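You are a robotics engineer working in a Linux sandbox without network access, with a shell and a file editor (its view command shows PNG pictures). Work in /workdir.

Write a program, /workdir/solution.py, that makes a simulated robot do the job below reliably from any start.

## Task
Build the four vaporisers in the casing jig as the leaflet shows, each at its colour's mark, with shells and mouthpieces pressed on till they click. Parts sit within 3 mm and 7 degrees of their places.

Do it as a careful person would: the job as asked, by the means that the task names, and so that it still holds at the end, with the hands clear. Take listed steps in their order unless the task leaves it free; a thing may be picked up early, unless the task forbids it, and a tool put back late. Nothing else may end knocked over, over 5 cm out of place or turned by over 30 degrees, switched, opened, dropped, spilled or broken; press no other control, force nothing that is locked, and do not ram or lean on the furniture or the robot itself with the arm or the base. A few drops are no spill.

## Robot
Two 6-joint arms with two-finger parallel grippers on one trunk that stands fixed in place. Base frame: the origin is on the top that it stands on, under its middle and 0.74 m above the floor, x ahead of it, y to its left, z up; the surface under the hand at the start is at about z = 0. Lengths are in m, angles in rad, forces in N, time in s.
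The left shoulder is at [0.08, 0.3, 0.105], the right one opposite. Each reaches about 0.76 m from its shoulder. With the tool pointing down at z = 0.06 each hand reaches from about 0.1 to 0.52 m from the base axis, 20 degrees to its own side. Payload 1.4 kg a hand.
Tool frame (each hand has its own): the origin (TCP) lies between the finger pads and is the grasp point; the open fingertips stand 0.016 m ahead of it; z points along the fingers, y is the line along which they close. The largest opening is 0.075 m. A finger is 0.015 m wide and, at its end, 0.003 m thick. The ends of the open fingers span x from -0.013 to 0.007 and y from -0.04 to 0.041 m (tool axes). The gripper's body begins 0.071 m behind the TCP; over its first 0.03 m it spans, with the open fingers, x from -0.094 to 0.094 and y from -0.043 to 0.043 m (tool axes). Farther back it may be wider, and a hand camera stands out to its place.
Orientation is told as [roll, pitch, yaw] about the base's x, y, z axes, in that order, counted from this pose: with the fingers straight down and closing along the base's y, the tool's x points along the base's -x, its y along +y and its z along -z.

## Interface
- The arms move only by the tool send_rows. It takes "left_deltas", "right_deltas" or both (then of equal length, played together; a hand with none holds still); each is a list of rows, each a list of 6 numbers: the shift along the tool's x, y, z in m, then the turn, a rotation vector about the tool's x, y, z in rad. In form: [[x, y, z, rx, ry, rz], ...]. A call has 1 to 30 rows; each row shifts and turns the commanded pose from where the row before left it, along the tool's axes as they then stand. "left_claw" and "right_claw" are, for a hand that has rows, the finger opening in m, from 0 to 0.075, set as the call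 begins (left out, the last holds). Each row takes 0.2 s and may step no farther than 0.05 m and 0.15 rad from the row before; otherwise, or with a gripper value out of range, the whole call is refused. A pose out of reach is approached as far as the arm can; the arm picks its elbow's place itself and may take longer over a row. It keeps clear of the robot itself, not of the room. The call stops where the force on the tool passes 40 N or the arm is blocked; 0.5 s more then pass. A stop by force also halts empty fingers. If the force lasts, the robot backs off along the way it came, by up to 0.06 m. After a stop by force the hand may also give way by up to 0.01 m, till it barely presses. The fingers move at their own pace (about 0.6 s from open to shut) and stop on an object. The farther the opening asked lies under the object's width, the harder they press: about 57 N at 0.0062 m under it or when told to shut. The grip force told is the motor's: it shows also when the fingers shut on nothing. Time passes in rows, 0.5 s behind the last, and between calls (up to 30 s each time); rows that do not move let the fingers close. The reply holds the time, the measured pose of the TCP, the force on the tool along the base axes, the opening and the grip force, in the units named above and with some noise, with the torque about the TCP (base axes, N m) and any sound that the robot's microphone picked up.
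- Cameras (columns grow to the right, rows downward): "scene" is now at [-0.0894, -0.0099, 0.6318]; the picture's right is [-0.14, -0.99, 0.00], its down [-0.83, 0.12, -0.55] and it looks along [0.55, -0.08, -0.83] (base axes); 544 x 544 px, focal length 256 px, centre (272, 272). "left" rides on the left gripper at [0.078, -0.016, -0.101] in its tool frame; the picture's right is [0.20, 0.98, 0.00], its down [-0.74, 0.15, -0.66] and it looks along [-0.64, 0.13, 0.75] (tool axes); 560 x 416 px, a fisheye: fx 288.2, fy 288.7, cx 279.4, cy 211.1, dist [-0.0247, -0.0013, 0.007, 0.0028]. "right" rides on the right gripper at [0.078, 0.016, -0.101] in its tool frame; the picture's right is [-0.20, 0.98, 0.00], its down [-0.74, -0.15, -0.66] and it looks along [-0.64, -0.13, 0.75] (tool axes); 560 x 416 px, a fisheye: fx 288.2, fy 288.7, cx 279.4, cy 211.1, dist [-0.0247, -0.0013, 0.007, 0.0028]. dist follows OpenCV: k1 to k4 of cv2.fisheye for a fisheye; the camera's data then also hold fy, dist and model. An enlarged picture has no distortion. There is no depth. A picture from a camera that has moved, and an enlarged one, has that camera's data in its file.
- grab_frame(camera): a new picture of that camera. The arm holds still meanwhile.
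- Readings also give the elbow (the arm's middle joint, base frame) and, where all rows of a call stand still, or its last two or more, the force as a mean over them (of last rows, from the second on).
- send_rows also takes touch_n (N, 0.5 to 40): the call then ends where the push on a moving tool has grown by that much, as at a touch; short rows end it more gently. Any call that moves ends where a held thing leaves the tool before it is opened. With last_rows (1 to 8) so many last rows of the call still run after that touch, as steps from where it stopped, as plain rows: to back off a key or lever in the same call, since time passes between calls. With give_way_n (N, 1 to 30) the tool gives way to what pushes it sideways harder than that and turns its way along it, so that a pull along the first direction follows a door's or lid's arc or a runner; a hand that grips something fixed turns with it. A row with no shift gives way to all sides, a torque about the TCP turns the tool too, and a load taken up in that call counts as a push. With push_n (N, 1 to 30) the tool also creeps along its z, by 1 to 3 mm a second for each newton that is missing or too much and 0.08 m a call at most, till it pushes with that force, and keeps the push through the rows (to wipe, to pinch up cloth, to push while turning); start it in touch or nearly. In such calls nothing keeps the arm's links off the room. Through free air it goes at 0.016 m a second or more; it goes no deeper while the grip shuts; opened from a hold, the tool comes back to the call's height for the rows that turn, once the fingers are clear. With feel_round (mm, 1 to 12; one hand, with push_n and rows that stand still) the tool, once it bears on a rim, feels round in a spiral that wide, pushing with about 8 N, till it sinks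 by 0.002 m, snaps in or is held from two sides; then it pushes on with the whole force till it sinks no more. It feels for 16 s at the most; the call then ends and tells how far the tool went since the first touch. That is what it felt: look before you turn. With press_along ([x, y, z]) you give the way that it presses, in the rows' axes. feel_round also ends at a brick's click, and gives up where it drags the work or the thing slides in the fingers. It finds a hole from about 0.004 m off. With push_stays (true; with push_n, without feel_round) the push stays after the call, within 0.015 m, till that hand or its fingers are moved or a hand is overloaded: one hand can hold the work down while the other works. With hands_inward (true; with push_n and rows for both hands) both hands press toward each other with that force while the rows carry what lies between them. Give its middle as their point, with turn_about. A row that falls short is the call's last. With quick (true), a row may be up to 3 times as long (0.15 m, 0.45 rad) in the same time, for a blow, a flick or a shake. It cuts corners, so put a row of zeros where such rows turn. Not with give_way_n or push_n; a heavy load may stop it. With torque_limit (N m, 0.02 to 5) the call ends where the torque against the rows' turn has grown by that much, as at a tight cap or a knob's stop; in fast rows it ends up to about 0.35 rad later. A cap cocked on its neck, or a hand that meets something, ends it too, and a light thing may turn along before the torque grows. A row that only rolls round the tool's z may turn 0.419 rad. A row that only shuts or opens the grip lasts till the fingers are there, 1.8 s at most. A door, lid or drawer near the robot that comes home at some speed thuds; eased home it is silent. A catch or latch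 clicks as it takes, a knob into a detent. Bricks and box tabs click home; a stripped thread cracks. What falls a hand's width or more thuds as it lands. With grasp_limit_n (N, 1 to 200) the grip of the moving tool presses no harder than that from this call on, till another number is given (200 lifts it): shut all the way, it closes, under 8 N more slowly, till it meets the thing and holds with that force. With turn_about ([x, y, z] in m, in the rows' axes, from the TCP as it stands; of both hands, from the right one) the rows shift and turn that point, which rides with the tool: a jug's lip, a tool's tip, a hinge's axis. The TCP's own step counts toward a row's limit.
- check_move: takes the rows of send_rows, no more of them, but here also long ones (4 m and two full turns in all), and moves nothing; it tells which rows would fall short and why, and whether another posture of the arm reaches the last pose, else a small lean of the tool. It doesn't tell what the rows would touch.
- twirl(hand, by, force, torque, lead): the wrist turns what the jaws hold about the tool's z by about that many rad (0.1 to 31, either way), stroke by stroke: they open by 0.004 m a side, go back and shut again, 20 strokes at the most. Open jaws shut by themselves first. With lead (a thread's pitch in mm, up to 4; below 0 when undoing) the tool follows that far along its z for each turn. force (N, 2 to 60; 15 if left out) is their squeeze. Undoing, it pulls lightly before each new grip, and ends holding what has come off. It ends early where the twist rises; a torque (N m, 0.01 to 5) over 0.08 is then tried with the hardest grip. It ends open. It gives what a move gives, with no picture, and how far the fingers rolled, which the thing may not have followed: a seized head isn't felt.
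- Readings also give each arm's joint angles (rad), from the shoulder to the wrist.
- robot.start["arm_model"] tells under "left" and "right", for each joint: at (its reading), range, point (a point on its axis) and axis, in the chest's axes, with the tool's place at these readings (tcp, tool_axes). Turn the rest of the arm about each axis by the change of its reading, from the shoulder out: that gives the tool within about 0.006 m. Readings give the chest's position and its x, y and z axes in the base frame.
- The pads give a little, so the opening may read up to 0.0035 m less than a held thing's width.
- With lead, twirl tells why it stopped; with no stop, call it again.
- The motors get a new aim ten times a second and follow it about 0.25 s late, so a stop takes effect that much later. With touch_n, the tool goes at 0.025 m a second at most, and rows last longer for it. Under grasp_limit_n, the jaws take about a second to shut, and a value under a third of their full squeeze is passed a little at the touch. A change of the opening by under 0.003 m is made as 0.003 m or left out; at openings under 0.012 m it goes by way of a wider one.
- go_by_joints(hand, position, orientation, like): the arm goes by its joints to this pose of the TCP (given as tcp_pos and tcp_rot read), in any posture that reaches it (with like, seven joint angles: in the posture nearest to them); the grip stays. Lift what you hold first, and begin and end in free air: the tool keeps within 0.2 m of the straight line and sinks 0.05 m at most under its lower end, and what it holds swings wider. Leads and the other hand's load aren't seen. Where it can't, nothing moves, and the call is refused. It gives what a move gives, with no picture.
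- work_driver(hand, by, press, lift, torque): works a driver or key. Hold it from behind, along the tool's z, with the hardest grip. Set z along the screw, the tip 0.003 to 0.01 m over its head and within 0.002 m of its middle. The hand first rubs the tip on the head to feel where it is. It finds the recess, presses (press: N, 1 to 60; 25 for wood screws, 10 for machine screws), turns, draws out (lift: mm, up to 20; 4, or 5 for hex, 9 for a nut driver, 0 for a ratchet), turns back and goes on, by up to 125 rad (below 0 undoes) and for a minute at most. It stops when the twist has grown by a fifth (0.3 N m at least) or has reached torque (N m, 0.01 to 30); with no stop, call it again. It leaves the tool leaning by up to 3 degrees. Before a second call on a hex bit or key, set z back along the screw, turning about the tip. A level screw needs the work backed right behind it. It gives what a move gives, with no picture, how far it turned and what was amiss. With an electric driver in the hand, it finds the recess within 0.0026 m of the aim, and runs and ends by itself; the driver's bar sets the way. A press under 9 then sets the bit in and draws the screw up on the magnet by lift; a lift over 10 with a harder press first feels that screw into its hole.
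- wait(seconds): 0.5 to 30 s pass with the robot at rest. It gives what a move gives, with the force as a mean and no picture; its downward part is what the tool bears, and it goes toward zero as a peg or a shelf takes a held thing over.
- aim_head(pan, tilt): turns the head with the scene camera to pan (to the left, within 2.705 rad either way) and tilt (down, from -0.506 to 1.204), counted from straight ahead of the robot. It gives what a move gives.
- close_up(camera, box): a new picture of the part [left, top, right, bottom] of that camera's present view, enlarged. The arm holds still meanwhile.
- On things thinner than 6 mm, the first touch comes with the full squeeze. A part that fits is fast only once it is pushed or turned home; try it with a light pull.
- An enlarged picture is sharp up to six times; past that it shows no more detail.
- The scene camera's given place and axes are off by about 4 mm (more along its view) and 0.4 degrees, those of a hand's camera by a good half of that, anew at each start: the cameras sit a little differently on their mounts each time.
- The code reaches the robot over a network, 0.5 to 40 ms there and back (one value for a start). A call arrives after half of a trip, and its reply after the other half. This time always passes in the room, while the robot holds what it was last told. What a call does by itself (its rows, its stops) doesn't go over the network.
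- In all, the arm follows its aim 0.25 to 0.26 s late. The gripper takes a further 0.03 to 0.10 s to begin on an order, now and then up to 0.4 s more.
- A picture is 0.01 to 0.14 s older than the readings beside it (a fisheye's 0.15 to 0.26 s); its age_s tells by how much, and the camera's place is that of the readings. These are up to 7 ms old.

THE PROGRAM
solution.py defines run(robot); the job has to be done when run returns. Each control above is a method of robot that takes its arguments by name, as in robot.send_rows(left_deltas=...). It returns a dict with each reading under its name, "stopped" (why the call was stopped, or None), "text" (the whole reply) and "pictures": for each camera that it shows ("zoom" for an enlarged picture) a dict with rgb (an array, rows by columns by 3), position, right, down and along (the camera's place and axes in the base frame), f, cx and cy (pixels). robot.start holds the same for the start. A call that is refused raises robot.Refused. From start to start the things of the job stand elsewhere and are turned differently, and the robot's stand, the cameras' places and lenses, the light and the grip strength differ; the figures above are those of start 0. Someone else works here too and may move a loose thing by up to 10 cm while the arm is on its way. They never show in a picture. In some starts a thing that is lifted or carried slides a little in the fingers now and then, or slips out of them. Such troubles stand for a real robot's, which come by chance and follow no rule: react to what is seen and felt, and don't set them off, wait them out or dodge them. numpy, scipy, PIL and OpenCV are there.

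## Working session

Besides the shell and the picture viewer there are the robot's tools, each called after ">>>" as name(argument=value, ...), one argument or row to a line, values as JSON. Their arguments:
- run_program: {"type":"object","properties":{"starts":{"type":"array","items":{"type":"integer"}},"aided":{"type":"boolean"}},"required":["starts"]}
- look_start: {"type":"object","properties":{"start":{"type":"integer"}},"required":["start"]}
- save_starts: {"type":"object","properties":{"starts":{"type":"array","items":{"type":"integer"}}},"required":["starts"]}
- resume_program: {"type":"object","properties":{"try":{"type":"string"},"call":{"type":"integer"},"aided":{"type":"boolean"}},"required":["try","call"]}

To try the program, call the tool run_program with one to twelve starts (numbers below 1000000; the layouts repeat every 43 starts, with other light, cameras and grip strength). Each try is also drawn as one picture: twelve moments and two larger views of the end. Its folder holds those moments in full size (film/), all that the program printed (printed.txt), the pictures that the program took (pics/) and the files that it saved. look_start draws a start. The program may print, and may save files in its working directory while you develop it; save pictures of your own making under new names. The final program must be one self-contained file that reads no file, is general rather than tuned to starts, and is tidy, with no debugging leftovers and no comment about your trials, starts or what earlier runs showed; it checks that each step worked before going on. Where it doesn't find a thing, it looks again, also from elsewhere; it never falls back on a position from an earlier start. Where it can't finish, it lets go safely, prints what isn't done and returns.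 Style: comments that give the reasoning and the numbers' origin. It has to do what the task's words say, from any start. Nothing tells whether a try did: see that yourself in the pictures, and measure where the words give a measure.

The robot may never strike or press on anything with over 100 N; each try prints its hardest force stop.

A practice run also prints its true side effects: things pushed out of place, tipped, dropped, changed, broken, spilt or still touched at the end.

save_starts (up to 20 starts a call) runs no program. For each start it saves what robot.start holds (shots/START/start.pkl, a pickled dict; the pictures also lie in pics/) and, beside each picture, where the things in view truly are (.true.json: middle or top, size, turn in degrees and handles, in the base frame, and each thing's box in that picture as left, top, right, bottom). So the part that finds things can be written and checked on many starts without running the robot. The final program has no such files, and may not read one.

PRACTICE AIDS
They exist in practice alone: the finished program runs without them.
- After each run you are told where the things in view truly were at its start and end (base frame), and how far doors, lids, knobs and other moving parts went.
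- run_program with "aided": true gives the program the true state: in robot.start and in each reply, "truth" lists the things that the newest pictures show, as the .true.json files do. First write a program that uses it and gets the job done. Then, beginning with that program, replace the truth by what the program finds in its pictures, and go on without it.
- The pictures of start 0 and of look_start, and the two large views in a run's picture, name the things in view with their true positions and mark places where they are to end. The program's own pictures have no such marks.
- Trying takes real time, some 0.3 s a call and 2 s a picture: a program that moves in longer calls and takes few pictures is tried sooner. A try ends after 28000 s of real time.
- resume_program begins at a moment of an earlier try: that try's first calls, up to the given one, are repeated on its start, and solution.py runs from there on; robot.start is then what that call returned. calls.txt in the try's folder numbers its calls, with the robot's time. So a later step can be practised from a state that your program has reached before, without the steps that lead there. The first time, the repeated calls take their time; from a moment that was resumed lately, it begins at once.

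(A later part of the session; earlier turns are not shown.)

```bash
cd /workdir; cat src/f_arm.py
```

```text
from e_find import *  # DEV

# ---------------------------------------------------------------------------
# The arms. Links and ranges are those of robot.start["arm_model"]; all six joints
# stand at zero with the arm straight up, and functions take stacks of postures.
# ---------------------------------------------------------------------------
AXES = (2, 1, 1, 1, 0, 2)
LINKS = np.array([(0, 0, 0), (20, 0, 0), (0, 0, 264), (-60, 0, 245), (0, 0, 73.9), (0, 0, 0)]) * MM
FLANGE = shift(44 * MM, 0, 166.4 * MM)
KINK = np.arctan2(60, 245)  # the elbow's angle when the arm is stretched
# Each range is cut short of its stop, and the elbow's of the stretched arm.
LOWEST = np.array([-2.5, -1.45, KINK + 0.25, -1.5, -1.42, -2.0])
HIGHEST = np.array([2.5, 1.95, 2.98, 1.5, 1.42, 2.0])
PARKED = np.array([0, -0.45, 1.3, 0.9, 0, 0])  # folded high over its own foot
# Rough weights (link, place along it in m, kg): only the way they bend the joints counts.
WEIGHTS = ((1, 0.13, 1.2), (2, 0.13, 1.0), (3, 0.05, 0.45), (4, 0.0, 0.4), (5, 0.07, 0.7))
REACH = np.array([0.4, 0.45, 0.35, 0.26, 0.24, 0.13])  # about how far a radian of each joint moves the hand
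WIDE = 75 * MM
EMPTY = 3 * MM  # the thinnest thing held, a squeezed seal, keeps the jaws 6 mm apart


class Trouble(Exception):
    """A step went wrong in a way that a new look at the bench may mend."""


class Barred(Trouble):
    """The robot will not take a posture; nothing has moved."""


def link_frames(foot, Q):
    """The pose of each link and, last, of the tool."""
    frames, T = [], foot
    for j, axis in enumerate(AXES):
        a, b = (axis + 1) % 3, (axis + 2) % 3
        M = np.zeros(Q.shape[:-1] + (4, 4)) + shift(*LINKS[j])
        M[..., a, a] = M[..., b, b] = np.cos(Q[..., j])
        M[..., b, a] = np.sin(Q[..., j])
        M[..., a, b] = -M[..., b, a]
        T = T @ M
        frames.append(T)
    return frames + [T @ FLANGE]


def joints_for(foot, T):
    """The joint angles that put the tool at T; NaN where it is too far."""
    T = inv(foot) @ T
    R = T[..., :3, :3]
    wrist = T[..., :3, 3] - R @ FLANGE[:3, 3]
    swing = np.arctan2(wrist[..., 1], wrist[..., 0])
    c, s = np.cos(swing)[..., None], np.sin(swing)[..., None]
    outward, across = c * R[..., 0, :] + s * R[..., 1, :], c * R[..., 1, :] - s * R[..., 0, :]
    pitch = (np.arctan2(outward[..., 2], R[..., 2, 2]) + 1) % (2 * np.pi) - 1
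    x = np.hypot(wrist[..., 0], wrist[..., 1]) - LINKS[1, 0] - LINKS[4, 2] * np.sin(pitch)
    z = wrist[..., 2] - LINKS[4, 2] * np.cos(pitch)
    upper, fore = LINKS[2, 2], norm(LINKS[3])
    cosine = (x * x + z * z - upper ** 2 - fore ** 2) / (2 * upper * fore)
    bend = np.arccos(np.where(np.abs(cosine) <= 1, cosine, np.nan))
    shoulder = np.arctan2(x, z) - np.arctan2(fore * np.sin(bend), upper + fore * np.cos(bend))
    return np.stack([swing, shoulder, bend + KINK, pitch - shoulder - bend - KINK,
                     -np.arcsin(np.clip(across[..., 2], -1, 1)), np.arctan2(across[..., 0], across[..., 1])], -1)


def gravity_torques(Q):
    """What the arm's weight puts on the four middle joints (N m)."""
    frames = link_frames(np.eye(4), Q)
    torques = np.zeros(Q.shape[:-1] + (4,))
    for link, along, mass in WEIGHTS:
        for j in range(1, min(link, 4) + 1):
            lever = frames[link][..., :3, 3] + along * frames[link][..., :3, 2] - frames[j][..., :3, 3]
            axis = frames[j][..., :3, AXES[j]]
            torques[..., j - 1] += 9.81 * mass * (lever[..., 0] * axis[..., 1] - lever[..., 1] * axis[..., 0])
    return torques


def levers(frames, P):
    """For each joint, the torque that a unit of force at point P puts on it, as a row."""
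    return np.stack([np.cross(F[..., :3, axis], P - F[..., :3, 3]) for F, axis in zip(frames, AXES)], -2)


def between(A, B, step, turn=0.1):
    """Poses on the straight way from A to B, without A."""
    d = gap(A, B)
    n = max(1, int(np.ceil(max(norm(d[:3]) / step, norm(d[3:]) / turn))))
    return [nudge(A, d * k / n) for k in range(1, n + 1)]


class Arm:
    """One arm, with what its camera has taught about where its readings are wrong.

    `errors` holds the nudge of the foot (6), the joints' offsets (6), the give of the four
    middle joints under the arm's weight (4) and the nudge of the camera on its mount (6);
    `doubt` is their covariance. Postures and poses are true ones unless called readings.
    """

    # The offsets give the 2 to 6 degrees that the hand is said to be off; most of it is in the wrist.
    DOUBT = np.diag(np.r_[np.array([6, 6, 3]) * MM, np.array([0.4, 0.4, 0.6, 1, 1, 1.2, 3, 3, 3]) * DEG,
                          np.array([0.04, 0.04, 0.2, 0.5]) * DEG, [2.5 * MM] * 3, [0.3 * DEG] * 3] ** 2)
    GIVE = np.array([0.05, 0.05, 0.35, 0.9]) * DEG  # per N m, seen as the camera's sag over many postures
    # N m per rad: from the force read against the command's lead, with the fingers on the bench.
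    STIFFNESS = np.array([300, 260, 300, 13, 13, 10])
    REST = spread(0.7, 0.2)  # what this model leaves unexplained

    def __init__(self, robot, hand):
        self.robot, self.hand, self.reply = robot, hand, robot.start
        self.side = 1 if hand == "left" else -1
        self.errors, self.doubt = np.r_[np.zeros(12), self.GIVE, np.zeros(6)], self.DOUBT.copy()
        self.read_foot = shift(0.06, 0.3 * self.side, 0.105)
        picture = robot.start["pictures"][hand]
        self.gains = white_balance(picture["rgb"])
        self.lens = View(picture, self.gains)
        self.told_mount = inv(self.reading) @ self.lens.C
        self.aim = self.reading  # the commanded pose, by dead reckoning
        self.free_lead = np.zeros(6)
        self.opening = WIDE
        self.held = None  # the part in the fingers
        self.gripped = self.in_hand = None  # its pose in the tool's frame, as it was gripped and as it was seen
        self.seen_well = 0.0  # how sharply it was seen so
        self.sounds, self.calibrated = [], False
        self.barred = np.zeros((0, 6))  # postures that the robot would not take

    def read(self, name):
        return self.reply[f"{self.hand}_{name}"]

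    @property
    def reading(self):
        roll, pitch, yaw = self.read("tcp_rot")
        return pose(rz(yaw) @ ry(pitch) @ rx(roll) @ DOWN, self.read("tcp_pos"))

    @property
    def force(self):
        return np.array(self.reply.get(f"{self.hand}_mean force", self.read("ft_force")))

    @property
    def foot(self):
        return nudge(self.read_foot, self.errors[:6])

    @property
    def mount(self):
        return nudge(self.told_mount, self.errors[16:])

    @property
    def posture(self):
        Q = joints_for(self.read_foot, self.reading)
        return Q + self.bend(Q, self.errors)

    @property
    def tool(self):
        return link_frames(self.foot, self.posture)[-1]

    @property
    def load(self):
        """The shape of the held part. The pads give by 1.3 mm under the full grip of about 52 N."""
        if self.held.kind is SEAL:
            width = self.read("gripper_width") + (0.4 + 0.017 * self.read("grasp_force")) * MM
            return squeezed_seal(int(np.abs(self.gripped[1, :2]).argmax()), round(width, 4))
        return self.held.shape

    @property
    def carried(self):
        """The pose of the held part."""
        return self.tool @ self.in_hand

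    @staticmethod
    def bend(Q, errors):
        """True joint angles less their readings."""
        bend = np.zeros(Q.shape) + errors[6:12]
        bend[..., 1:5] += errors[12:16] * gravity_torques(Q)
        return bend

    def camera(self, errors=None, Q=None):
        """The camera's pose, at the present or other joint readings."""
        errors = self.errors if errors is None else errors
        Q = joints_for(self.read_foot, self.reading) if Q is None else Q
        tool = link_frames(nudge(self.read_foot, errors[:6]), Q + self.bend(Q, errors))[-1]
        return tool @ nudge(self.told_mount, errors[16:])

    def as_read(self, Q):
        return Q - self.bend(Q - self.bend(Q, self.errors), self.errors)

    def from_barred(self, Q):
        """How far postures are from the nearest barred one, counted as at the hand."""
        return np.linalg.norm((Q[..., None, :] - self.barred) * REACH, axis=-1).min(-1, initial=1.0)

    def strain(self, Q):
        """0 for an easy posture, 1 or more at the ends of the joints' ranges, inf beyond them.
        With elbow and wrist folded tight, or with the arm right across the front of the pole, there
        is little room to mend a mishap."""
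        near = (0.5 * ramp(Q[..., 2] + Q[..., 3], 3.35, 3.8) + ramp(-self.side * Q[..., 0], 1.3, 1.65)
                + 2 * ramp(-self.from_barred(Q), -0.08, -0.02))
        Q = Q - self.errors[6:12]
        spare = np.minimum(Q - LOWEST, HIGHEST - Q).min(-1)
        return np.where(spare > 0, ramp(-spare, -0.25, 0) ** 2 + near, np.inf)

    # -- Moving ---------------------------------------------------------------

    def rows(self, poses):
        """The argument of a call that takes the command through these poses."""
        steps = [inv(A) @ B for A, B in zip([self.aim, *poses], poses)]
        return {f"{self.hand}_deltas": [[float(x) for x in (*D[:3, 3], *rotvec(D[:3, :3]))] for D in steps]}

    def refuses(self, path, then):
        """Asks the robot whether it would go along a path and then to a few more postures; the first
        that it would not take is barred."""
        Q = np.vstack([path[::-(len(path) // 25 + 1)][::-1], *then])
        text = self.robot.check_move(**self.rows(link_frames(self.read_foot, self.as_read(Q))[-1]))["text"]
        short = re.search(r"short: row (\d+)", text)
        if short:
            dev.say("   ?", text[:200], len(Q))  # DEV
            self.barred = np.vstack([self.barred, Q[int(short[1]) - 1]])
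        return bool(short)

    def send(self, poses, opening=None, retreat=True, **options):
        """Commands the poses one per row; returns why the arm stopped short, or None."""
        if opening is not None:
            self.opening = float(np.clip(opening, 0, WIDE))
            options[f"{self.hand}_claw"] = self.opening
        origin = self.aim
        for first in range(0, len(poses), 30):
            start, chunk = self.aim, poses[first:first + 30]
            self.reply = self.robot.send_rows(**self.rows(chunk), **options)
            self.aim, text = chunk[-1], self.reply["text"]
            self.sounds += [word for word in ("snap", "click", "thud") if word in text]
            dev.reply(self)  # DEV
            short = re.search(r"out of reach.*?row (\d+)", text)
            why = self.reply["stopped"] or (short and "out of reach")
            if why and "row's line" in text:
                way = gap(start, self.aim)
                share = (self.reading - start)[:3, 3] @ way[:3] / (way[:3] @ way[:3] + 1e-12)
                self.aim = nudge(start, way * min(share, 1))
            elif why or "push_n" in options:
                self.aim = self.reading
            if self.held and ("left the tool" in text or self.read("gripper_width") < EMPTY):
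                part, self.held = self.held, None
                part.lose(apply(self.tool @ self.in_hand, part.shape.centre))
                raise Trouble(f"the {part.name} slipped out of the {self.hand} hand")
            if short and retreat:  # that posture is barred, and two rows back there is room to go round it
                row = first + int(short[1]) - 1
                Q = joints_for(self.read_foot, np.array([poses[row], self.reading]))
                Q = Q[np.isnan(Q[0]).any() * 1]
                self.barred = np.vstack([self.barred, Q + self.bend(Q, self.errors)])
                way = [self.aim, *[origin, *poses][max(row - 1, 0):row + 1][::-1]]
                self.send([T for A, B in zip(way, way[1:]) for T in between(A, B, 0.03)], retreat=False)
            if why:
                return why
        return None

    def stay(self, rows=1, opening=None, **options):
        return self.send([self.aim] * rows, opening, **options)

    def follow(self, path, opening=None):
        """Goes through true postures, one per row."""
        lag = gap(self.aim, self.reading)
        if norm(lag[:3]) > 4 * MM or norm(lag[3:]) > 1.5 * DEG:  # more than friction explains
            self.aim = self.reading
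        poses = [self.aim]
        for T in link_frames(self.read_foot, self.as_read(np.array(path)))[-1]:
            poses += between(poses[-1], T, 0.049, 0.148)
        why = self.send(poses[1:] + poses[-1:], opening)
        if not why and norm(self.force) > 12:  # in free air it reads under 5 N
            why, self.barred = "it leans on something", np.vstack([self.barred, self.posture])
            self.send(poses[-2:-5:-1])
        if why:
            raise Trouble(f"the {self.hand} arm stopped on its way: {why}")

    def reading_for(self, T):
        Q = joints_for(self.foot, T)
        if np.isnan(Q).any():
            raise Trouble(f"the {self.hand} arm is too short")
        return link_frames(self.read_foot, self.as_read(Q))[-1]

    def line(self, *stops, start=None, step=12 * MM, opening=None, rest=0, **options):
        """Goes straight from stop to stop. The command keeps its present lead over the tool, which
        counts as being at `start` if that is given: so it does not pull at what guides it."""
        poses, start = [self.aim], self.reading if start is None else self.reading_for(start)
        for T in stops:
            poses += between(poses[-1], nudge(self.aim, gap(start, self.reading_for(T))), step)
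        return self.send(poses[1:] + poses[-1:] * rest, opening, **options)

    def bear(self, point, newtons):
        """Presses down harder on a point by so much, without pushing it sideways.

        Each joint is a spring, so its command has to lead by its torque over its stiffness.
        """
        Q = joints_for(self.read_foot, self.reading)
        torques = -newtons * levers(link_frames(self.foot, self.posture), point)[:, 2]
        lead = gap(self.reading, link_frames(self.read_foot, Q + torques / self.STIFFNESS)[-1])
        poses = between(self.aim, nudge(self.aim, lead), 2 * MM)
        return self.send(poses + poses[-1:])

    def ease(self):
        """Takes the push off: the command goes back to the lead that it had in free air."""
        return self.send(between(self.aim, nudge(self.reading, self.free_lead), 4 * MM))

    def sink(self, T, depths, limit=3.5):
        """From pose T, goes down to each depth in turn till it meets something; True if it has.

        The arm gives by about 4 N for each mm, so short steps keep the touch gentle. The robot's
        own stop at a touch is fooled by the joints' friction, and shifts the hand sideways.
        """
        for above, depth in zip([0, *depths], depths):
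            guard = dict(touch_n=12) if depth - above > 4 * MM else {}
            why = self.line(shift(z=-depth) @ T, start=shift(z=-above) @ T, step=5 * MM if guard else 1.3 * MM, **guard)
            dev.say("      sink %.1f" % (depth / MM), dev.six(gap(T, self.tool)), self.force)  # DEV
            if why or self.force[2] > limit:
                return True
        return False

    def settle(self, T, near=0.5 * MM):
        """Friction leaves each move off by about 0.5 mm, at random: tries again till it is near.
        Returns why the arm stopped short, or None."""
        for _ in range(3):
            off = gap(self.tool, T) * [1, 1, 0.6, 1, 1, 1]
            if (norm(off[:3]) < near and norm(off[3:]) < 0.7 * DEG) or norm(self.force) > 9:
                break
            if why := self.line(T):
                return why
        self.free_lead = gap(self.reading, self.aim)
        return None

    # -- Looking --------------------------------------------------------------

    def look(self, points=None, margin=0.0):
        """A picture that holds the points with a margin, enlarged if they allow it."""
        C, side = self.camera(), np.inf
        if points is not None:
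            P = apply(inv(C), points)
            uv = self.lens.project(P)
            side = max(np.ptp(uv, axis=0).max() + 2 * margin * self.lens.f[0] / norm(P.mean(0)), 100)
        if side > self.lens.size.min():
            picture = self.robot.grab_frame(camera=self.hand)["pictures"][self.hand]
        else:
            low = np.clip((uv.min(0) + uv.max(0) - side) / 2, 0, self.lens.size - side)
            box = [float(x) for x in (*low, *(low + side))]
            picture = self.robot.close_up(camera=self.hand, box=box)["pictures"]["zoom"]
        self.gains = white_balance(picture["rgb"], self.gains)
        return View(picture, self.gains, C)

    def screens(self):
        """The fingers and what they hold, as things that hide others from the camera."""
        things = [Thing("fingers", fingers_shape(round(self.read("gripper_width"), 4)), self.tool)]
        return things + ([Thing("load", self.load, self.carried)] if self.held else [])

    def slopes(self, seen):
        """How a pose in the camera's frame, seen(errors), changes with each of the errors."""
        now = seen(self.errors)
        return np.stack([gap(now, seen(self.errors + 1e-5 * e)) for e in np.eye(len(self.errors))], 1) / 1e-5

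    def learn(self, slopes, prior, guess, fit):
        """A Kalman step on the errors, from a fit that began at guess +- prior."""
        lever = self.doubt @ slopes.T
        self.errors = self.errors + lever @ np.linalg.solve(prior, gap(guess, fit.T))
        self.doubt = self.doubt - lever @ np.linalg.solve(np.eye(6) + fit.info @ prior, fit.info) @ lever.T
        self.doubt = (self.doubt + self.doubt.T) / 2
        self.doubt[:16, :16] += 5e-4 * self.DOUBT[:16, :16]  # never grow too sure of a rough model

    def learn_mount(self):
        """Finds the camera's place on the hand from the fingers' outline; True if that worked."""
        fingers = self.screens()[0]
        view = self.look(apply(fingers.T, np.vstack([p.corners for p in fingers.shape.pieces[1::3]])), 22 * MM)
        slopes = self.slopes(lambda errors: inv(nudge(self.told_mount, errors[16:])))
        guess, prior = inv(self.mount), slopes @ self.doubt @ slopes.T + spread(0.2, 0.1)
        slack = 1.5 * MM + 3 * np.sqrt(prior[0, 0])
        fit = Fit(view, fingers.shape, guess, prior, slack=slack)
        dev.fit(view, fit, "fingers")  # DEV
        if fit.support > 0.6:
            self.learn(slopes, prior, guess, fit)
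        return fit.support > 0.6

    def find(self, view, shape, T, doubt, others, trust=0.65):
        """Fits a thing that is believed at T +- doubt, and learns from it if the fit is good.

        The result's `world` is where this arm has to go to meet the thing, its own errors
        included, and `doubt` the covariance of that.
        """
        Q = joints_for(self.read_foot, self.reading)
        slopes = self.slopes(lambda errors: inv(self.camera(errors, Q)) @ T)
        back = inv(self.camera())
        R = turn6(back[:3, :3])
        guess, prior = back @ T, slopes @ self.doubt @ slopes.T + self.REST + R @ doubt @ R.T
        slack = 1.5 * MM + 2.5 * np.sqrt(prior[0, 0] + prior[1, 1])
        others = [(o.shape, back @ o.T) for o in list(others) + self.screens()]
        fit = best_fit(view, shape, guess, prior, others, slack)
        off = gap(guess, fit.T)
        fit.surprise = float(np.sqrt(off @ np.linalg.solve(prior, off)))
        if fit.support > trust and fit.count > 40 and fit.surprise < 5:
            self.learn(slopes, prior, guess, fit)
        view.C = self.camera()
        fit.world = view.C @ fit.T
        fit.doubt = R.T @ np.linalg.inv(fit.info + np.linalg.inv(prior)) @ R
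        return fit
```

```bash
cd /workdir; cat src/g_plan.py
```

```text
from f_arm import *  # DEV


# ---------------------------------------------------------------------------
# Planning: the robot as balls, routes between postures, and the choice of grips.
# ---------------------------------------------------------------------------
def finger_balls():
    """Balls (x, y, z, radius) that fill one finger; y counts from the opening."""
    sections, balls = np.array(FINGER[::-1], float).T, []
    for z, count in ((14.5, 4), (11, 5), (6, 5), (0, 5), (-8, 5), (-18, 5), (-30, 5), (-43, 5), (-58, 6)):
        x0, x1, y0, y1 = (np.interp(z, sections[0], column) for column in sections[1:])
        r = (y1 - y0) / 2
        balls += [(x, y0 + r, z, r) for x in np.linspace(x0 + r, x1 - r, count)]
    # The corners that meet the bench first when the hand leans.
    return np.array(balls + [(-8.4, 1.4, 15, 1), (6, 1.4, 15, 1), (6, 2, 8, 1.5), (-89, 12, -57, 7)]) * MM


FINGER_BALLS = finger_balls()
# The gripper's body and motor, and the camera on its strut (y as for the right hand).
BODY_BALLS = np.array([(x, y, -86, 22) for x in (-76, -45, -13) for y in (-26, 0, 26)]
                      + [(-44, 0, -128, 34), (20, 4, -113, 15), (50, 10, -113, 15), (84, 18, -110, 19)]) * MM
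# Link, and a ball in its frame. These and the following are fitted to where check_move finds the
# robot in its own way. The first five are turret and upper arm; the wrist begins with the tenth.
LINK_BALLS = [(0, (13, 0, -4), 59), (1, (0, 0, 41), 50), (1, (0, 0, 97), 40), (1, (0, 0, 145), 45), (1, (0, 0, 205), 48),
              (2, (0, 0, 0), 55), (2, (-55, 0, 20), 50), (2, (-57, 0, 90), 47), (2, (-58, 0, 165), 43),
              (3, (-3, 0, 6), 54), (3, (-40, 0, 60), 34), (3, (-75, 0, 80), 31), (4, (-3, 0, -7), 34)]
# The head's pole leans back from its foot between the arms.
POLE_BALLS = np.array([(0, 0, 22, 60), (-100, 0, 650, 90)] + [(39 - 0.4 * z, 0, z, 30 + z / 40) for z in range(65, 600, 35)]) * MM
# An arm's foot looks like a post on a thin plate, but is solid over the whole plate.
FOOT_BALLS = np.array([(60, 300 * side + y, 39, 47) for side in (1, -1) for y in (-72, 0, 72)]) * MM
FEET = [Thing("foot", Shape([block(MIXED, 0, 68, 72, 204)], spacing=1), shift(0.06, 0.3 * side)) for side in (1, -1)]
FAR = 40 * MM  # more room than this counts as free


def hand_balls(opening, side):
    """The hand's balls in the tool's frame, for one opening or a stack of them."""
    finger = FINGER_BALLS + np.asarray(opening)[..., None, None] / 2 * [0, 1, 0, 0]
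    body = np.broadcast_to(BODY_BALLS * [1, -side, 1, 1], finger.shape[:-2] + BODY_BALLS.shape)
    return np.concatenate([finger, finger * [1, -1, 1, 1], body], -2)


def placed(T, balls):
    """Balls moved by stacks of poses."""
    P = balls[..., :3] @ np.swapaxes(T[..., :3, :3], -1, -2) + T[..., None, :3, 3]
    return np.concatenate([P, np.broadcast_to(balls[..., 3:], P.shape[:-1] + (1,))], -1)


def arm_balls(foot, Q, hand):
    frames = link_frames(foot, Q)
    links = [placed(frames[link], np.array([[*at, r]]) * MM) for link, at, r in LINK_BALLS]
    return np.concatenate(links + [placed(frames[-1], hand)], -2)


def room_among(things, balls):
    """How far each ball is from the nearest thing, up to FAR."""
    flat = balls.reshape(-1, 4)
    P, r = np.ascontiguousarray(flat[:, :3]), flat[:, 3]
    room = np.full(len(P), FAR)
    if len(P) and things:
        reach = cdist([t.middle for t in things], P) - r
        for thing, distance in zip(things, reach):
            near = np.flatnonzero(distance < thing.shape.radius + FAR)
            if len(near):
                distance = thing.shape.distance(apply(inv(thing.T), P[near])) - r[near]
                room[near] = np.minimum(room[near], distance)
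    return room.reshape(balls.shape[:-1])


class Space:
    """What one arm has to keep clear of while the other is parked."""

    def __init__(self, arm, other, things, floor=0.0):
        self.arm, self.things, self.floor = arm, list(things), floor
        self.robot = np.vstack([FOOT_BALLS, POLE_BALLS, arm_balls(other.foot, PARKED, BODY_BALLS)])

    def from_robot(self, balls, slimmer=0.0):
        """How far the arm is from the rest of the robot, and its hand from its own upper arm. The balls
        overlap by 8 mm or so before anything meets."""
        P, r = balls[..., :3], balls[..., 3] - slimmer * (balls[..., 3] > 12 * MM)
        apart = (cdist(P.reshape(-1, 3), self.robot[:, :3]) - self.robot[:, 3]).min(1).reshape(r.shape) - r
        fold = np.linalg.norm(P[..., 9:, None, :] - P[..., None, :5, :], axis=-1) - r[..., 9:, None] - balls[..., None, :5, 3]
        return np.minimum(apart[..., 2:].min(-1), fold.min((-1, -2))) + 8 * MM

    def rooms(self, Q, opening, load=None):
        """For each posture, the room to things and the room over the bench.

        `load` is the held shape with its pose in the tool's frame.
        """
        arm, hand = self.arm, hand_balls(opening, self.arm.side)
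        # The robot's own guard goes by its readings, and takes all but the fingers for slimmer.
        guard = self.from_robot(arm_balls(arm.read_foot, arm.as_read(Q), hand), 5 * MM)
        if load is not None:
            points = apply(load[1], load[0].points[::len(load[0].points) // 70])
            hand = np.vstack([hand, np.c_[points, np.full(len(points), MM)]])
        balls = arm_balls(arm.foot, Q, hand)
        # Guard and feet are known to some 6 mm, and the robot is asked before each move. So that
        # much overlap still counts as a last bit of room.
        unsure = np.minimum(guard, room_among(FEET, balls[..., 2:, :]).min(-1))
        room = np.min([room_among(self.things, balls[..., 2:, :]).min(-1), self.from_robot(balls),
                       np.maximum(unsure, 1.8 * MM + 0.1 * unsure), arm.from_barred(Q) / 2], axis=0)
        return room, (balls[..., 5:, 2] - balls[..., 5:, 3]).min(-1) - self.floor

    def room(self, Q, opening, load=None):
        return np.minimum(*self.rooms(Q, opening, load))

    def route(self, start, goal, opening, load, rng):
        """Postures, one per row, from start to goal; the rows are short where room is scarce."""
        ends = np.array([start, goal])
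        end_room = np.maximum(self.room(ends, opening, load), MM)
        raised = joints_for(self.arm.foot, np.array([shift(z=z) @ T for T in link_frames(self.arm.foot, ends)[-1]
                                                     for z in (0.02, 0.045, 0.08, 0.13)]))
        edges = {}

        def edge(a, b):
            key = a.tobytes() + b.tobytes()
            if key not in edges:
                Q = np.linspace(a, b, 2 + int(norm((b - a) * REACH) / (12 * MM)))
                edges[key] = Q, self.room(Q, opening, load)
            return edges[key]

        # Corners are cut and the arm trails by some mm, so 25 mm is asked for, less near the ends.
        for care, count in ((1, 30), (1, 70), (0.6, 70), (0.3, 120)):
            share = rng.choice([0, 1, *rng.random(3)], (4 * count, 1))
            picks = start + share * (goal - start) + [0, -0.2, -0.15, 0, 0, 0] \
                + rng.normal(size=(4 * count, 6)) * 0.3 * rng.random((4 * count, 1)) ** 0.5 * count / 50
            picks = np.vstack([raised, picks, PARKED])
            picks = picks[np.isfinite(self.arm.strain(picks))]
            nodes = np.vstack([ends, picks[self.room(picks, opening, load) > 0.7 * care * end_room.min()][:count]])
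            length = cdist(nodes * REACH, nodes * REACH) + 0.04
            for _ in range(3 * count):
                total, before = dijkstra(length, indices=1, return_predecessors=True)
                if np.isinf(total[0]):
                    break
                stops = [0]
                while stops[-1] != 1:
                    stops.append(before[stops[-1]])
                for i, j in zip(stops, stops[1:]):
                    Q, room = edge(nodes[i], nodes[j])
                    away = cdist(Q * REACH, ends * REACH)
                    need = care * np.minimum((0.7 * end_room + 0.25 * away).min(1), 25 * MM)
                    if ((room < need) & (away.min(1) > 8 * MM)).any():
                        length[i, j] = length[j, i] = np.inf
                        break
                else:
                    legs = [edge(nodes[i], nodes[j]) for i, j in zip(stops, stops[1:])]
                    return self.timed(np.vstack([leg[0] for leg in legs]), np.concatenate([leg[1] for leg in legs]))
        raise Trouble(f"no free way for the {self.arm.hand} arm")

    def timed(self, Q, room):
        """A densely sampled way as rows, each within the interface's limits."""
        T = link_frames(self.arm.foot, Q)[-1]
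        turn = Rotation.from_matrix(np.swapaxes(T[:-1, :3, :3], 1, 2) @ T[1:, :3, :3]).magnitude()
        rows = np.max([np.linalg.norm(np.diff(T[:, :3, 3], axis=0), axis=1) / 0.046, turn / 0.14,
                       np.linalg.norm(np.diff(Q, axis=0) * REACH, axis=1)
                       / np.clip(1.6 * room[1:], 14 * MM, 64 * MM)], axis=0)
        clock = np.r_[0, np.cumsum(rows + 1e-9)]
        ticks = np.linspace(0, clock[-1], int(np.ceil(clock[-1])) + 1)[1:]
        return np.array([np.interp(ticks, clock, q) for q in Q.T]).T

    def vantages(self, point, distances, rng, count=2500):
        """Free postures from which the hand's camera sees the point beyond the fingers. Near an arm's
        foot there are few; then a flatter, farther view will do, with the point off the picture's middle."""
        arm, found = self.arm, np.zeros((0, 6))
        for bold in (0, 0.5, 1, 1, 1):
            sight = -unit(rng.normal(size=(count, 3)) * [1, 1, 0] * (0.5 + 0.4 * bold) + UP)
            right = unit(np.cross(sight, rng.normal(size=(count, 3))))
            C = np.zeros((count, 4, 4)) + np.eye(4)
            # The fingers fill the picture's lower half, so the point is kept some 18 degrees above its middle.
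            turns = (rng.uniform(-1, 1, (count, 3)) * [10, 30, 0] * bold - [18, 0, 0]) * DEG
            C[:, :3, :3] = np.stack([right, np.cross(sight, right), sight], -1) @ Rotation.from_rotvec(turns).as_matrix()
            C[:, :3, 3] = point - sight * rng.uniform(distances[0], distances[1] + 0.1 * bold, (count, 1))
            Q = joints_for(arm.foot, C @ inv(arm.mount))
            keep = np.flatnonzero(arm.strain(Q) < 0.3 + 0.6 * bold)[:200]
            Q, eye = Q[keep], C[keep, :3, 3]
            ray = point + np.linspace(0.2, 0.9, 12)[:, None, None] * (eye - point)
            clear = room_among(self.things, np.dstack([ray, np.zeros(ray.shape[:2])])).min(0) > 10 * MM
            robot = np.vstack([self.robot[len(FOOT_BALLS):], arm_balls(arm.foot, PARKED, BODY_BALLS)[:1]])
            clear &= (np.linalg.norm(ray[:, :, None] - robot[:, :3], axis=-1) > robot[:, 3] - 10 * MM).all((0, 2))
            if clear.any():
                found = np.vstack([found, Q[clear][self.room(Q[clear], arm.opening) > 22 * MM]])
            if len(found) >= 12:
                break
        return found


TIP = FINGER[0][0] * MM  # the fingertips, ahead of the TCP
BACK = 32 * MM  # from this far back the hand looks at a part, and so far it withdraws
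LIFT = 25 * MM
HOVER = 14 * MM  # over what a part goes onto, the hand first looks from this height
SPARES = ((7 * MM, 0.0), (4 * MM, 0.25), (2.2 * MM, 0.9))  # room between finger and part, and its cost


class Grips:
    """Ways to hold a part: poses G of the tool in the part's frame, the widths between the jaws,
    the heights in the part that they close on, and what each costs."""

    def __init__(self, G, width, height, cost):
        self.G, self.width, self.height, self.cost = G, width, height, cost
        self.lean = np.arccos(np.clip(-G[:, 2, 2], -1, 1))
        self.family = np.unique(G[:, :3, :3].round(3).reshape(-1, 9) + 0.0, axis=0, return_inverse=True)[1].ravel()
        self.balls = placed(G, hand_balls(width, 1))

    def plus(self, G, width, height):
        """These and, last, a grip that a hand has now but that cannot be taken anew."""
        return Grips(np.r_[self.G, [G]], np.r_[self.width, width], np.r_[self.height, height], np.r_[self.cost, np.inf])


@functools.lru_cache
def grips_of(kind, slants=(0,)):
    """A hold is (axis that the fingers close along, width, heights of its middle, cost, bites),
    a bite being how far the tips pass that middle. The tool may come from any side about the axis.
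    With a slant, in degrees about the part's z, they close on its rounded corners instead."""
    holds = {CAP: [(1, 24, [7.5], -0.4, [0.5]), (0, 38, [7.5], 0, [0.5]),
                   (1, 19.5, [14.5], 1.4, [1, 0]), (0, 33.7, [14.5], 1.8, [1, 0])],
             CORE: [(1, 18.4, [57, 63], 0, [8, 4, 1.5]), (0, 31.6, [57, 63], 0.4, [8, 4, 1.5])],
             SHELL: [(1, 24, [60, 48, 36], 0, [7, 3]), (0, 38, [60, 66, 48, 36], 0.4, [7, 3])],
             SEAL: [(1, 9.6, [10.5], 0, [4, 2, 0.5]), (0, 16, [10.5], 0.4, [4, 2, 0.5]),
                    (0, 32.2, [1.5], 1, [2.5, 1])],
             MOUTHPIECE: [(1, 10.4, [26.8], 0, [4, 2]), (0, 23, [24.5], 2, [4, 2]),
                          (0, 38, [9], 0.3, [6, 4, 2]), (1, 24, [9], 0.5, [2, 0.5])]}
    found, shape = [], next(iter(kind.shapes.values()))
    for (axis, width, heights, cost, bites), slant in itertools.product(holds[kind], slants):
        if slant and axis:
            continue
        corners = next(p for p in shape.pieces if p.span[0] < heights[0] * MM < p.span[1]).corners / MM
        width += np.ptp(corners @ rz(slant * DEG)[:, axis]) - np.ptp(corners[:, axis])
        cost += bool(slant) * (1 + abs(slant) / 60)
        for height, bite, angle, flip in itertools.product(heights, bites, np.arange(-180, 180, 6) * DEG, (1, -1)):
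            y = flip * rz(slant * DEG)[:, axis]
            z = -rot(y * angle) @ UP
            G = pose(np.array([np.cross(y, z), y, z]).T, height * MM * UP + (bite * MM - TIP) * z)
            # Fingers that go 1 mm too deep must still not meet a wider piece of the part.
            balls = placed(G @ shift(z=MM), hand_balls((width + 0.8) * MM, 1))
            if (shape.distance(balls[:, :3]) > balls[:, 3]).all():
                shallow = 0.8 * (max(bites) - bite) / max(max(bites) - min(bites), 1)
                found.append((G, width * MM, height * MM, cost + shallow + 0.02 * abs(height - heights[0])))
    return Grips(*(np.array(column) for column in zip(*found)))


class Move:
    """One carry: which arm takes the part with which grip, and in which pose it lets it go.

    `rest` is the pose that the part then settles in on the bench, None if it is built in.
    """

    def __init__(self, cost=np.inf, planner=None, arm=None, grip=0, target=None, release=0.0, rest=None):
        self.cost, self.arm, self.target, self.rest = cost, arm, target, rest
        self.begun = False  # the part stands on its seat already, and is not to be lifted
        if planner:
            self.part, grips = planner.part, planner.grips
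            self.G, self.width, self.height = grips.G[grip], grips.width[grip], grips.height[grip]
            self.opening, self.release = self.width + 2 * planner.picks[arm][1][grip], self.width + 2 * release


def cheapest(moves):
    return min(moves, key=lambda move: move.cost, default=Move())


class Planner:
    """Chooses grips and, where one grip will not do, places to set the part down between them.

    Costs come as one number for each grip, inf where that grip cannot be had.
    """

    REGRIP = 1.5  # the cost of setting a part down and taking it again

    def __init__(self, arms, things, part, zone, taken=None):
        """Where a hand already holds the part, `taken` is the move that it took it with."""
        self.arms, self.part, self.zone, self.grips = arms, part, zone, grips_of(part.kind)
        self.holder = next((arm for arm in arms if arm.held is part), None)
        if self.holder:
            self.grips = self.grips.plus(inv(self.holder.in_hand), taken.width, taken.height)
        self.things = [t for t in things if t is not part]
        self.jig = next(t for t in things if t.shape is JIG)
        self.spaces = {arm: Space(arm, other, self.things) for arm, other in zip(arms, arms[::-1])}
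        self.picks = self.ways_to_pick()
        if min(cost.min() for cost, _ in self.picks.values()) > 2.5:  # it may lie close to a wall or to an arm's foot
            self.grips = grips_of(part.kind, (0, -15, 15, -30, 30, -45, 45))
            self.picks = self.ways_to_pick()

    def above_bench(self, T):
        balls = self.grips.balls
        return (balls[..., :3] @ T[2, :3] + T[2, 3] - balls[..., 3]).min(-1) > 1.2 * MM

    def rate(self, arm, T, wanted=True, rise=LIFT):
        """The cost of each wanted grip on the part at T, and the spare opening that it has there."""
        cost, spare = np.full(len(self.grips.G), np.inf), np.zeros(len(self.grips.G))
        index = np.flatnonzero(wanted & self.above_bench(T))
        tool = T @ self.grips.G[index]
        stops = [tool, tool @ shift(z=-BACK / 3), tool @ shift(z=-BACK), shift(z=rise / 2) @ tool, shift(z=rise) @ tool]
        Q = joints_for(arm.foot, np.array(stops))
        strain = arm.strain(Q).max(0)
        again = np.isfinite(strain)
        for extra, price in SPARES:
            index, Q, strain = index[again], Q[:, again], strain[again]
            if len(index) == 0:
                break
            room, floor = (r.min(0) for r in self.spaces[arm].rooms(Q, self.grips.width[index] + 2 * extra))
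            now = (price + strain + 2 * ramp(-room, -7 * MM, -MM) ** 2 + 2 * ramp(-room, -2 * MM, -1.2 * MM)
                   + 0.5 * ramp(-floor, -3 * MM, -MM))
            better = (room > 1.2 * MM) & (floor > MM) & (now < cost[index])
            cost[index[better]], spare[index[better]] = now[better], extra
            again = (room < 7 * MM) & (room > -8 * MM)
        return cost, spare

    def ways_to_pick(self):
        """For each arm, the cost of each grip on the part as it is, and the spare opening for it."""
        picks, G = {}, self.grips.G
        for arm in self.arms:
            if self.holder:
                picks[arm] = np.where(np.isinf(self.grips.cost) & (arm is self.holder), 0, np.inf), np.zeros(len(G))
                continue
            cost, spare = self.rate(arm, self.part.T)
            for failed in (grip for hand, grip in self.part.failed if hand is arm):
                cost += 1.5 * ramp((G[:, :3, :3] * failed[:3, :3]).sum((1, 2)), 2.6, 3)  # like it within 37 degrees
            picks[arm] = cost + self.grips.cost, spare
        return picks

    def can_pick(self):
        return any(np.isfinite(cost).any() for cost, _ in self.picks.values())

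    def builds(self, seats):
        """(arm, seat, costs, spares) for each arm and each way round that the part may sit."""
        kind, builds = self.part.kind, []
        # Fingers that hold a mouthpiece by its body land on the shell's rim before it has clicked.
        wanted = (self.grips.lean < kind.lean) & (self.grips.height > kind.clicks * (kind.lips[-1] + 10 * MM))
        for arm, T in itertools.product(self.arms, seats):
            cost, spare = self.rate(arm, shift(z=kind.drop) @ T, wanted, kind.rise + HOVER)
            # The wrist is soft: a push goes straight down only if the wrist stands over the part.
            wrist = levers(link_frames(arm.foot, joints_for(arm.foot, T @ self.grips.G)), T[:3, 3])[:, 3:, 2]
            builds.append((arm, T, cost + np.nan_to_num(wrist ** 2).sum(1) / kind.lever ** 2, spare))
        return builds

    def spots(self):
        """Free places on the bench, the roomiest first, with what each costs."""
        xy = np.stack(np.meshgrid(np.arange(0.1, 0.48, 0.015), np.arange(-0.5, 0.5, 0.015)), -1).reshape(-1, 2)
        xy = xy[[self.zone((x, y, 0), 40 * MM) for x, y in xy]]
        room = room_among(self.things, np.c_[xy, np.full(len(xy), 5 * MM), np.full(len(xy), 28 * MM)])
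        chosen = []
        for i in np.argsort(-room, kind="stable")[:(room > 0).sum()]:
            if np.linalg.norm(xy[chosen] - xy[i], axis=1).min(initial=1) > 0.05:
                chosen.append(i)
        # Short carries are the safer ones.
        way = sum(np.linalg.norm(xy[chosen] - t.middle[:2], axis=1) for t in (self.part, self.jig))
        return xy[chosen], 0.6 * (1 - room[chosen] / FAR) + 0.7 * (way - norm((self.part.middle - self.jig.middle)[:2]))

    def places(self):
        """Poses to let the part go in, the poses that it then comes to rest in, and their costs."""
        kind, shape, found = self.part.kind, self.part.shape, []
        xy, prices = self.spots()
        # Where it has no room to be turned, it can be carried off just as it lies.
        rests = [R @ rz(turn) for R, _ in kind.rests for turn in (0, np.pi)[:1 + kind.symmetric]]
        now = max(rests, key=lambda R: R[2] @ self.part.T[2, :3])
        new = all(R[2] @ now[2] < 0.99 for R, _, _ in kind.ways_down)
        for R, tilt, price in kind.ways_down + [(now, 0.0, 1.0)] * new:
            held, down = resting(shape, rx(tilt) @ R, np.zeros(2)), resting(shape, R, np.zeros(2))
            down[:2, 3] += (apply(held, shape.corners) - apply(down, shape.corners))[np.argmin(shape.corners @ held[2, :3]), :2] * [0, 1]
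            for (x, y), extra in zip(xy, prices):
                for yaw in np.arange(0, 360, 30) * DEG:
                    T = pose(rz(yaw), (x, y, 0))
                    found.append((T @ held, T @ down, price + extra))
        return [np.array(column) for column in zip(*found)]

    def table(self, arm, places):
        """The cost of each grip at each of many places, with no look at the things around.

        Grips that differ only by some millimetres along the part are reckoned as one.
        """
        table = np.full((len(places), len(self.grips.G)), np.inf, np.float32)
        tilts = np.round(places[:, 2, :3], 3)
        for tilt in np.unique(tilts, axis=0):
            rows = np.flatnonzero((tilts == tilt).all(1))
            usable = np.flatnonzero(self.above_bench(places[rows[0]]))
            _, first, same = np.unique(self.grips.family[usable], return_index=True, return_inverse=True)
            tool = places[rows, None] @ self.grips.G[usable[first]]
            strain = arm.strain(joints_for(arm.foot, np.array([tool, tool @ shift(z=-BACK)]))).max(0)
            table[np.ix_(rows, usable)] = strain[:, same]
        return table

    def by_way_of(self, builds=None, away_from=()):
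        """The best move to a free place, with what it costs to go on from there to the `builds`."""
        held, down, price = self.places
        price = price + self.REGRIP + sum(6 * ramp(-np.linalg.norm((down[:, :3, 3] - P)[:, :2], axis=1), -0.17, -0.1)
                                          for P in away_from)
        puts = {arm: self.table(arm, held) for arm in self.arms}
        onward, after = {}, 0.0
        if builds:
            takes = {arm: self.table(arm, down) + self.grips.cost for arm in self.arms}
            onward = {arm: np.min([cost for a, _, cost, _ in builds if a is arm], axis=0) for arm in self.arms}
            for further in (True, True, False):  # it may have to be set down twice more
                after = np.min([(takes[arm] + onward[arm]).min(1) for arm in self.arms], axis=0)
                if further:
                    onward = {arm: np.minimum(onward[arm], (puts[arm] + (price + after + 1)[:, None]).min(0))
                              for arm in self.arms}
        hoped = np.min([(puts[arm] + self.picks[arm][0]).min(1) for arm in self.arms], axis=0) + price + after
        best = Move()
        for tried in range(80):
            k = hoped.argmin()
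            if hoped[k] >= best.cost - 0.2 or (tried > 10 and np.isfinite(best.cost)):
                break
            rest = np.inf if builds else 0
            for arm, cost in onward.items():
                hope = takes[arm][k] + cost
                wanted = np.isfinite(hope) & (hope <= np.sort(hope)[50])
                rest = min(rest, (self.rate(arm, down[k], wanted)[0] + self.grips.cost + cost).min())
            for arm in self.arms if np.isfinite(rest) else ():
                cost = self.picks[arm][0]
                hope = puts[arm][k] + cost
                put, release = self.rate(arm, held[k], np.isfinite(hope) & (hope <= np.sort(hope)[50]))
                total = cost + put + price[k] + rest
                i = total.argmin()
                best = cheapest([best, Move(total[i], self, arm, i, held[k], release[i], down[k])])
            # What was wrong with this place is likely to be wrong with its neighbours, too.
            hoped += 0.15 * (np.linalg.norm(held[:, :3, 3] - held[k, :3, 3], axis=1) < 0.04)
            hoped[k] = np.inf
        return best

    def straight_in(self, builds):
        """The best move that builds the part in with one grip."""
        moves = []
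        for arm, T, cost, release in builds:
            total = self.picks[arm][0] + cost
            i = total.argmin()
            moves.append(Move(total[i], self, arm, i, T, release[i]))
        return cheapest(moves)

    def to_seat(self, seats):
        """The first move of the best way to build the part in; its cost is inf if there is none."""
        if not self.can_pick():
            return Move()
        builds = self.builds(seats)
        move = self.straight_in(builds)
        if move.cost > self.REGRIP + 1 and any(np.isfinite(cost).any() for _, _, cost, _ in builds):
            return cheapest([move, self.by_way_of(builds)])
        return move

    def aside(self, seats, away_from=()):
        """The best move to a free place; if it can be, one from which the part can be built in later."""
        if not self.can_pick():
            return Move()
        move = self.by_way_of(self.builds(seats), away_from)
        return move if np.isfinite(move.cost) else self.by_way_of(None, away_from)
```

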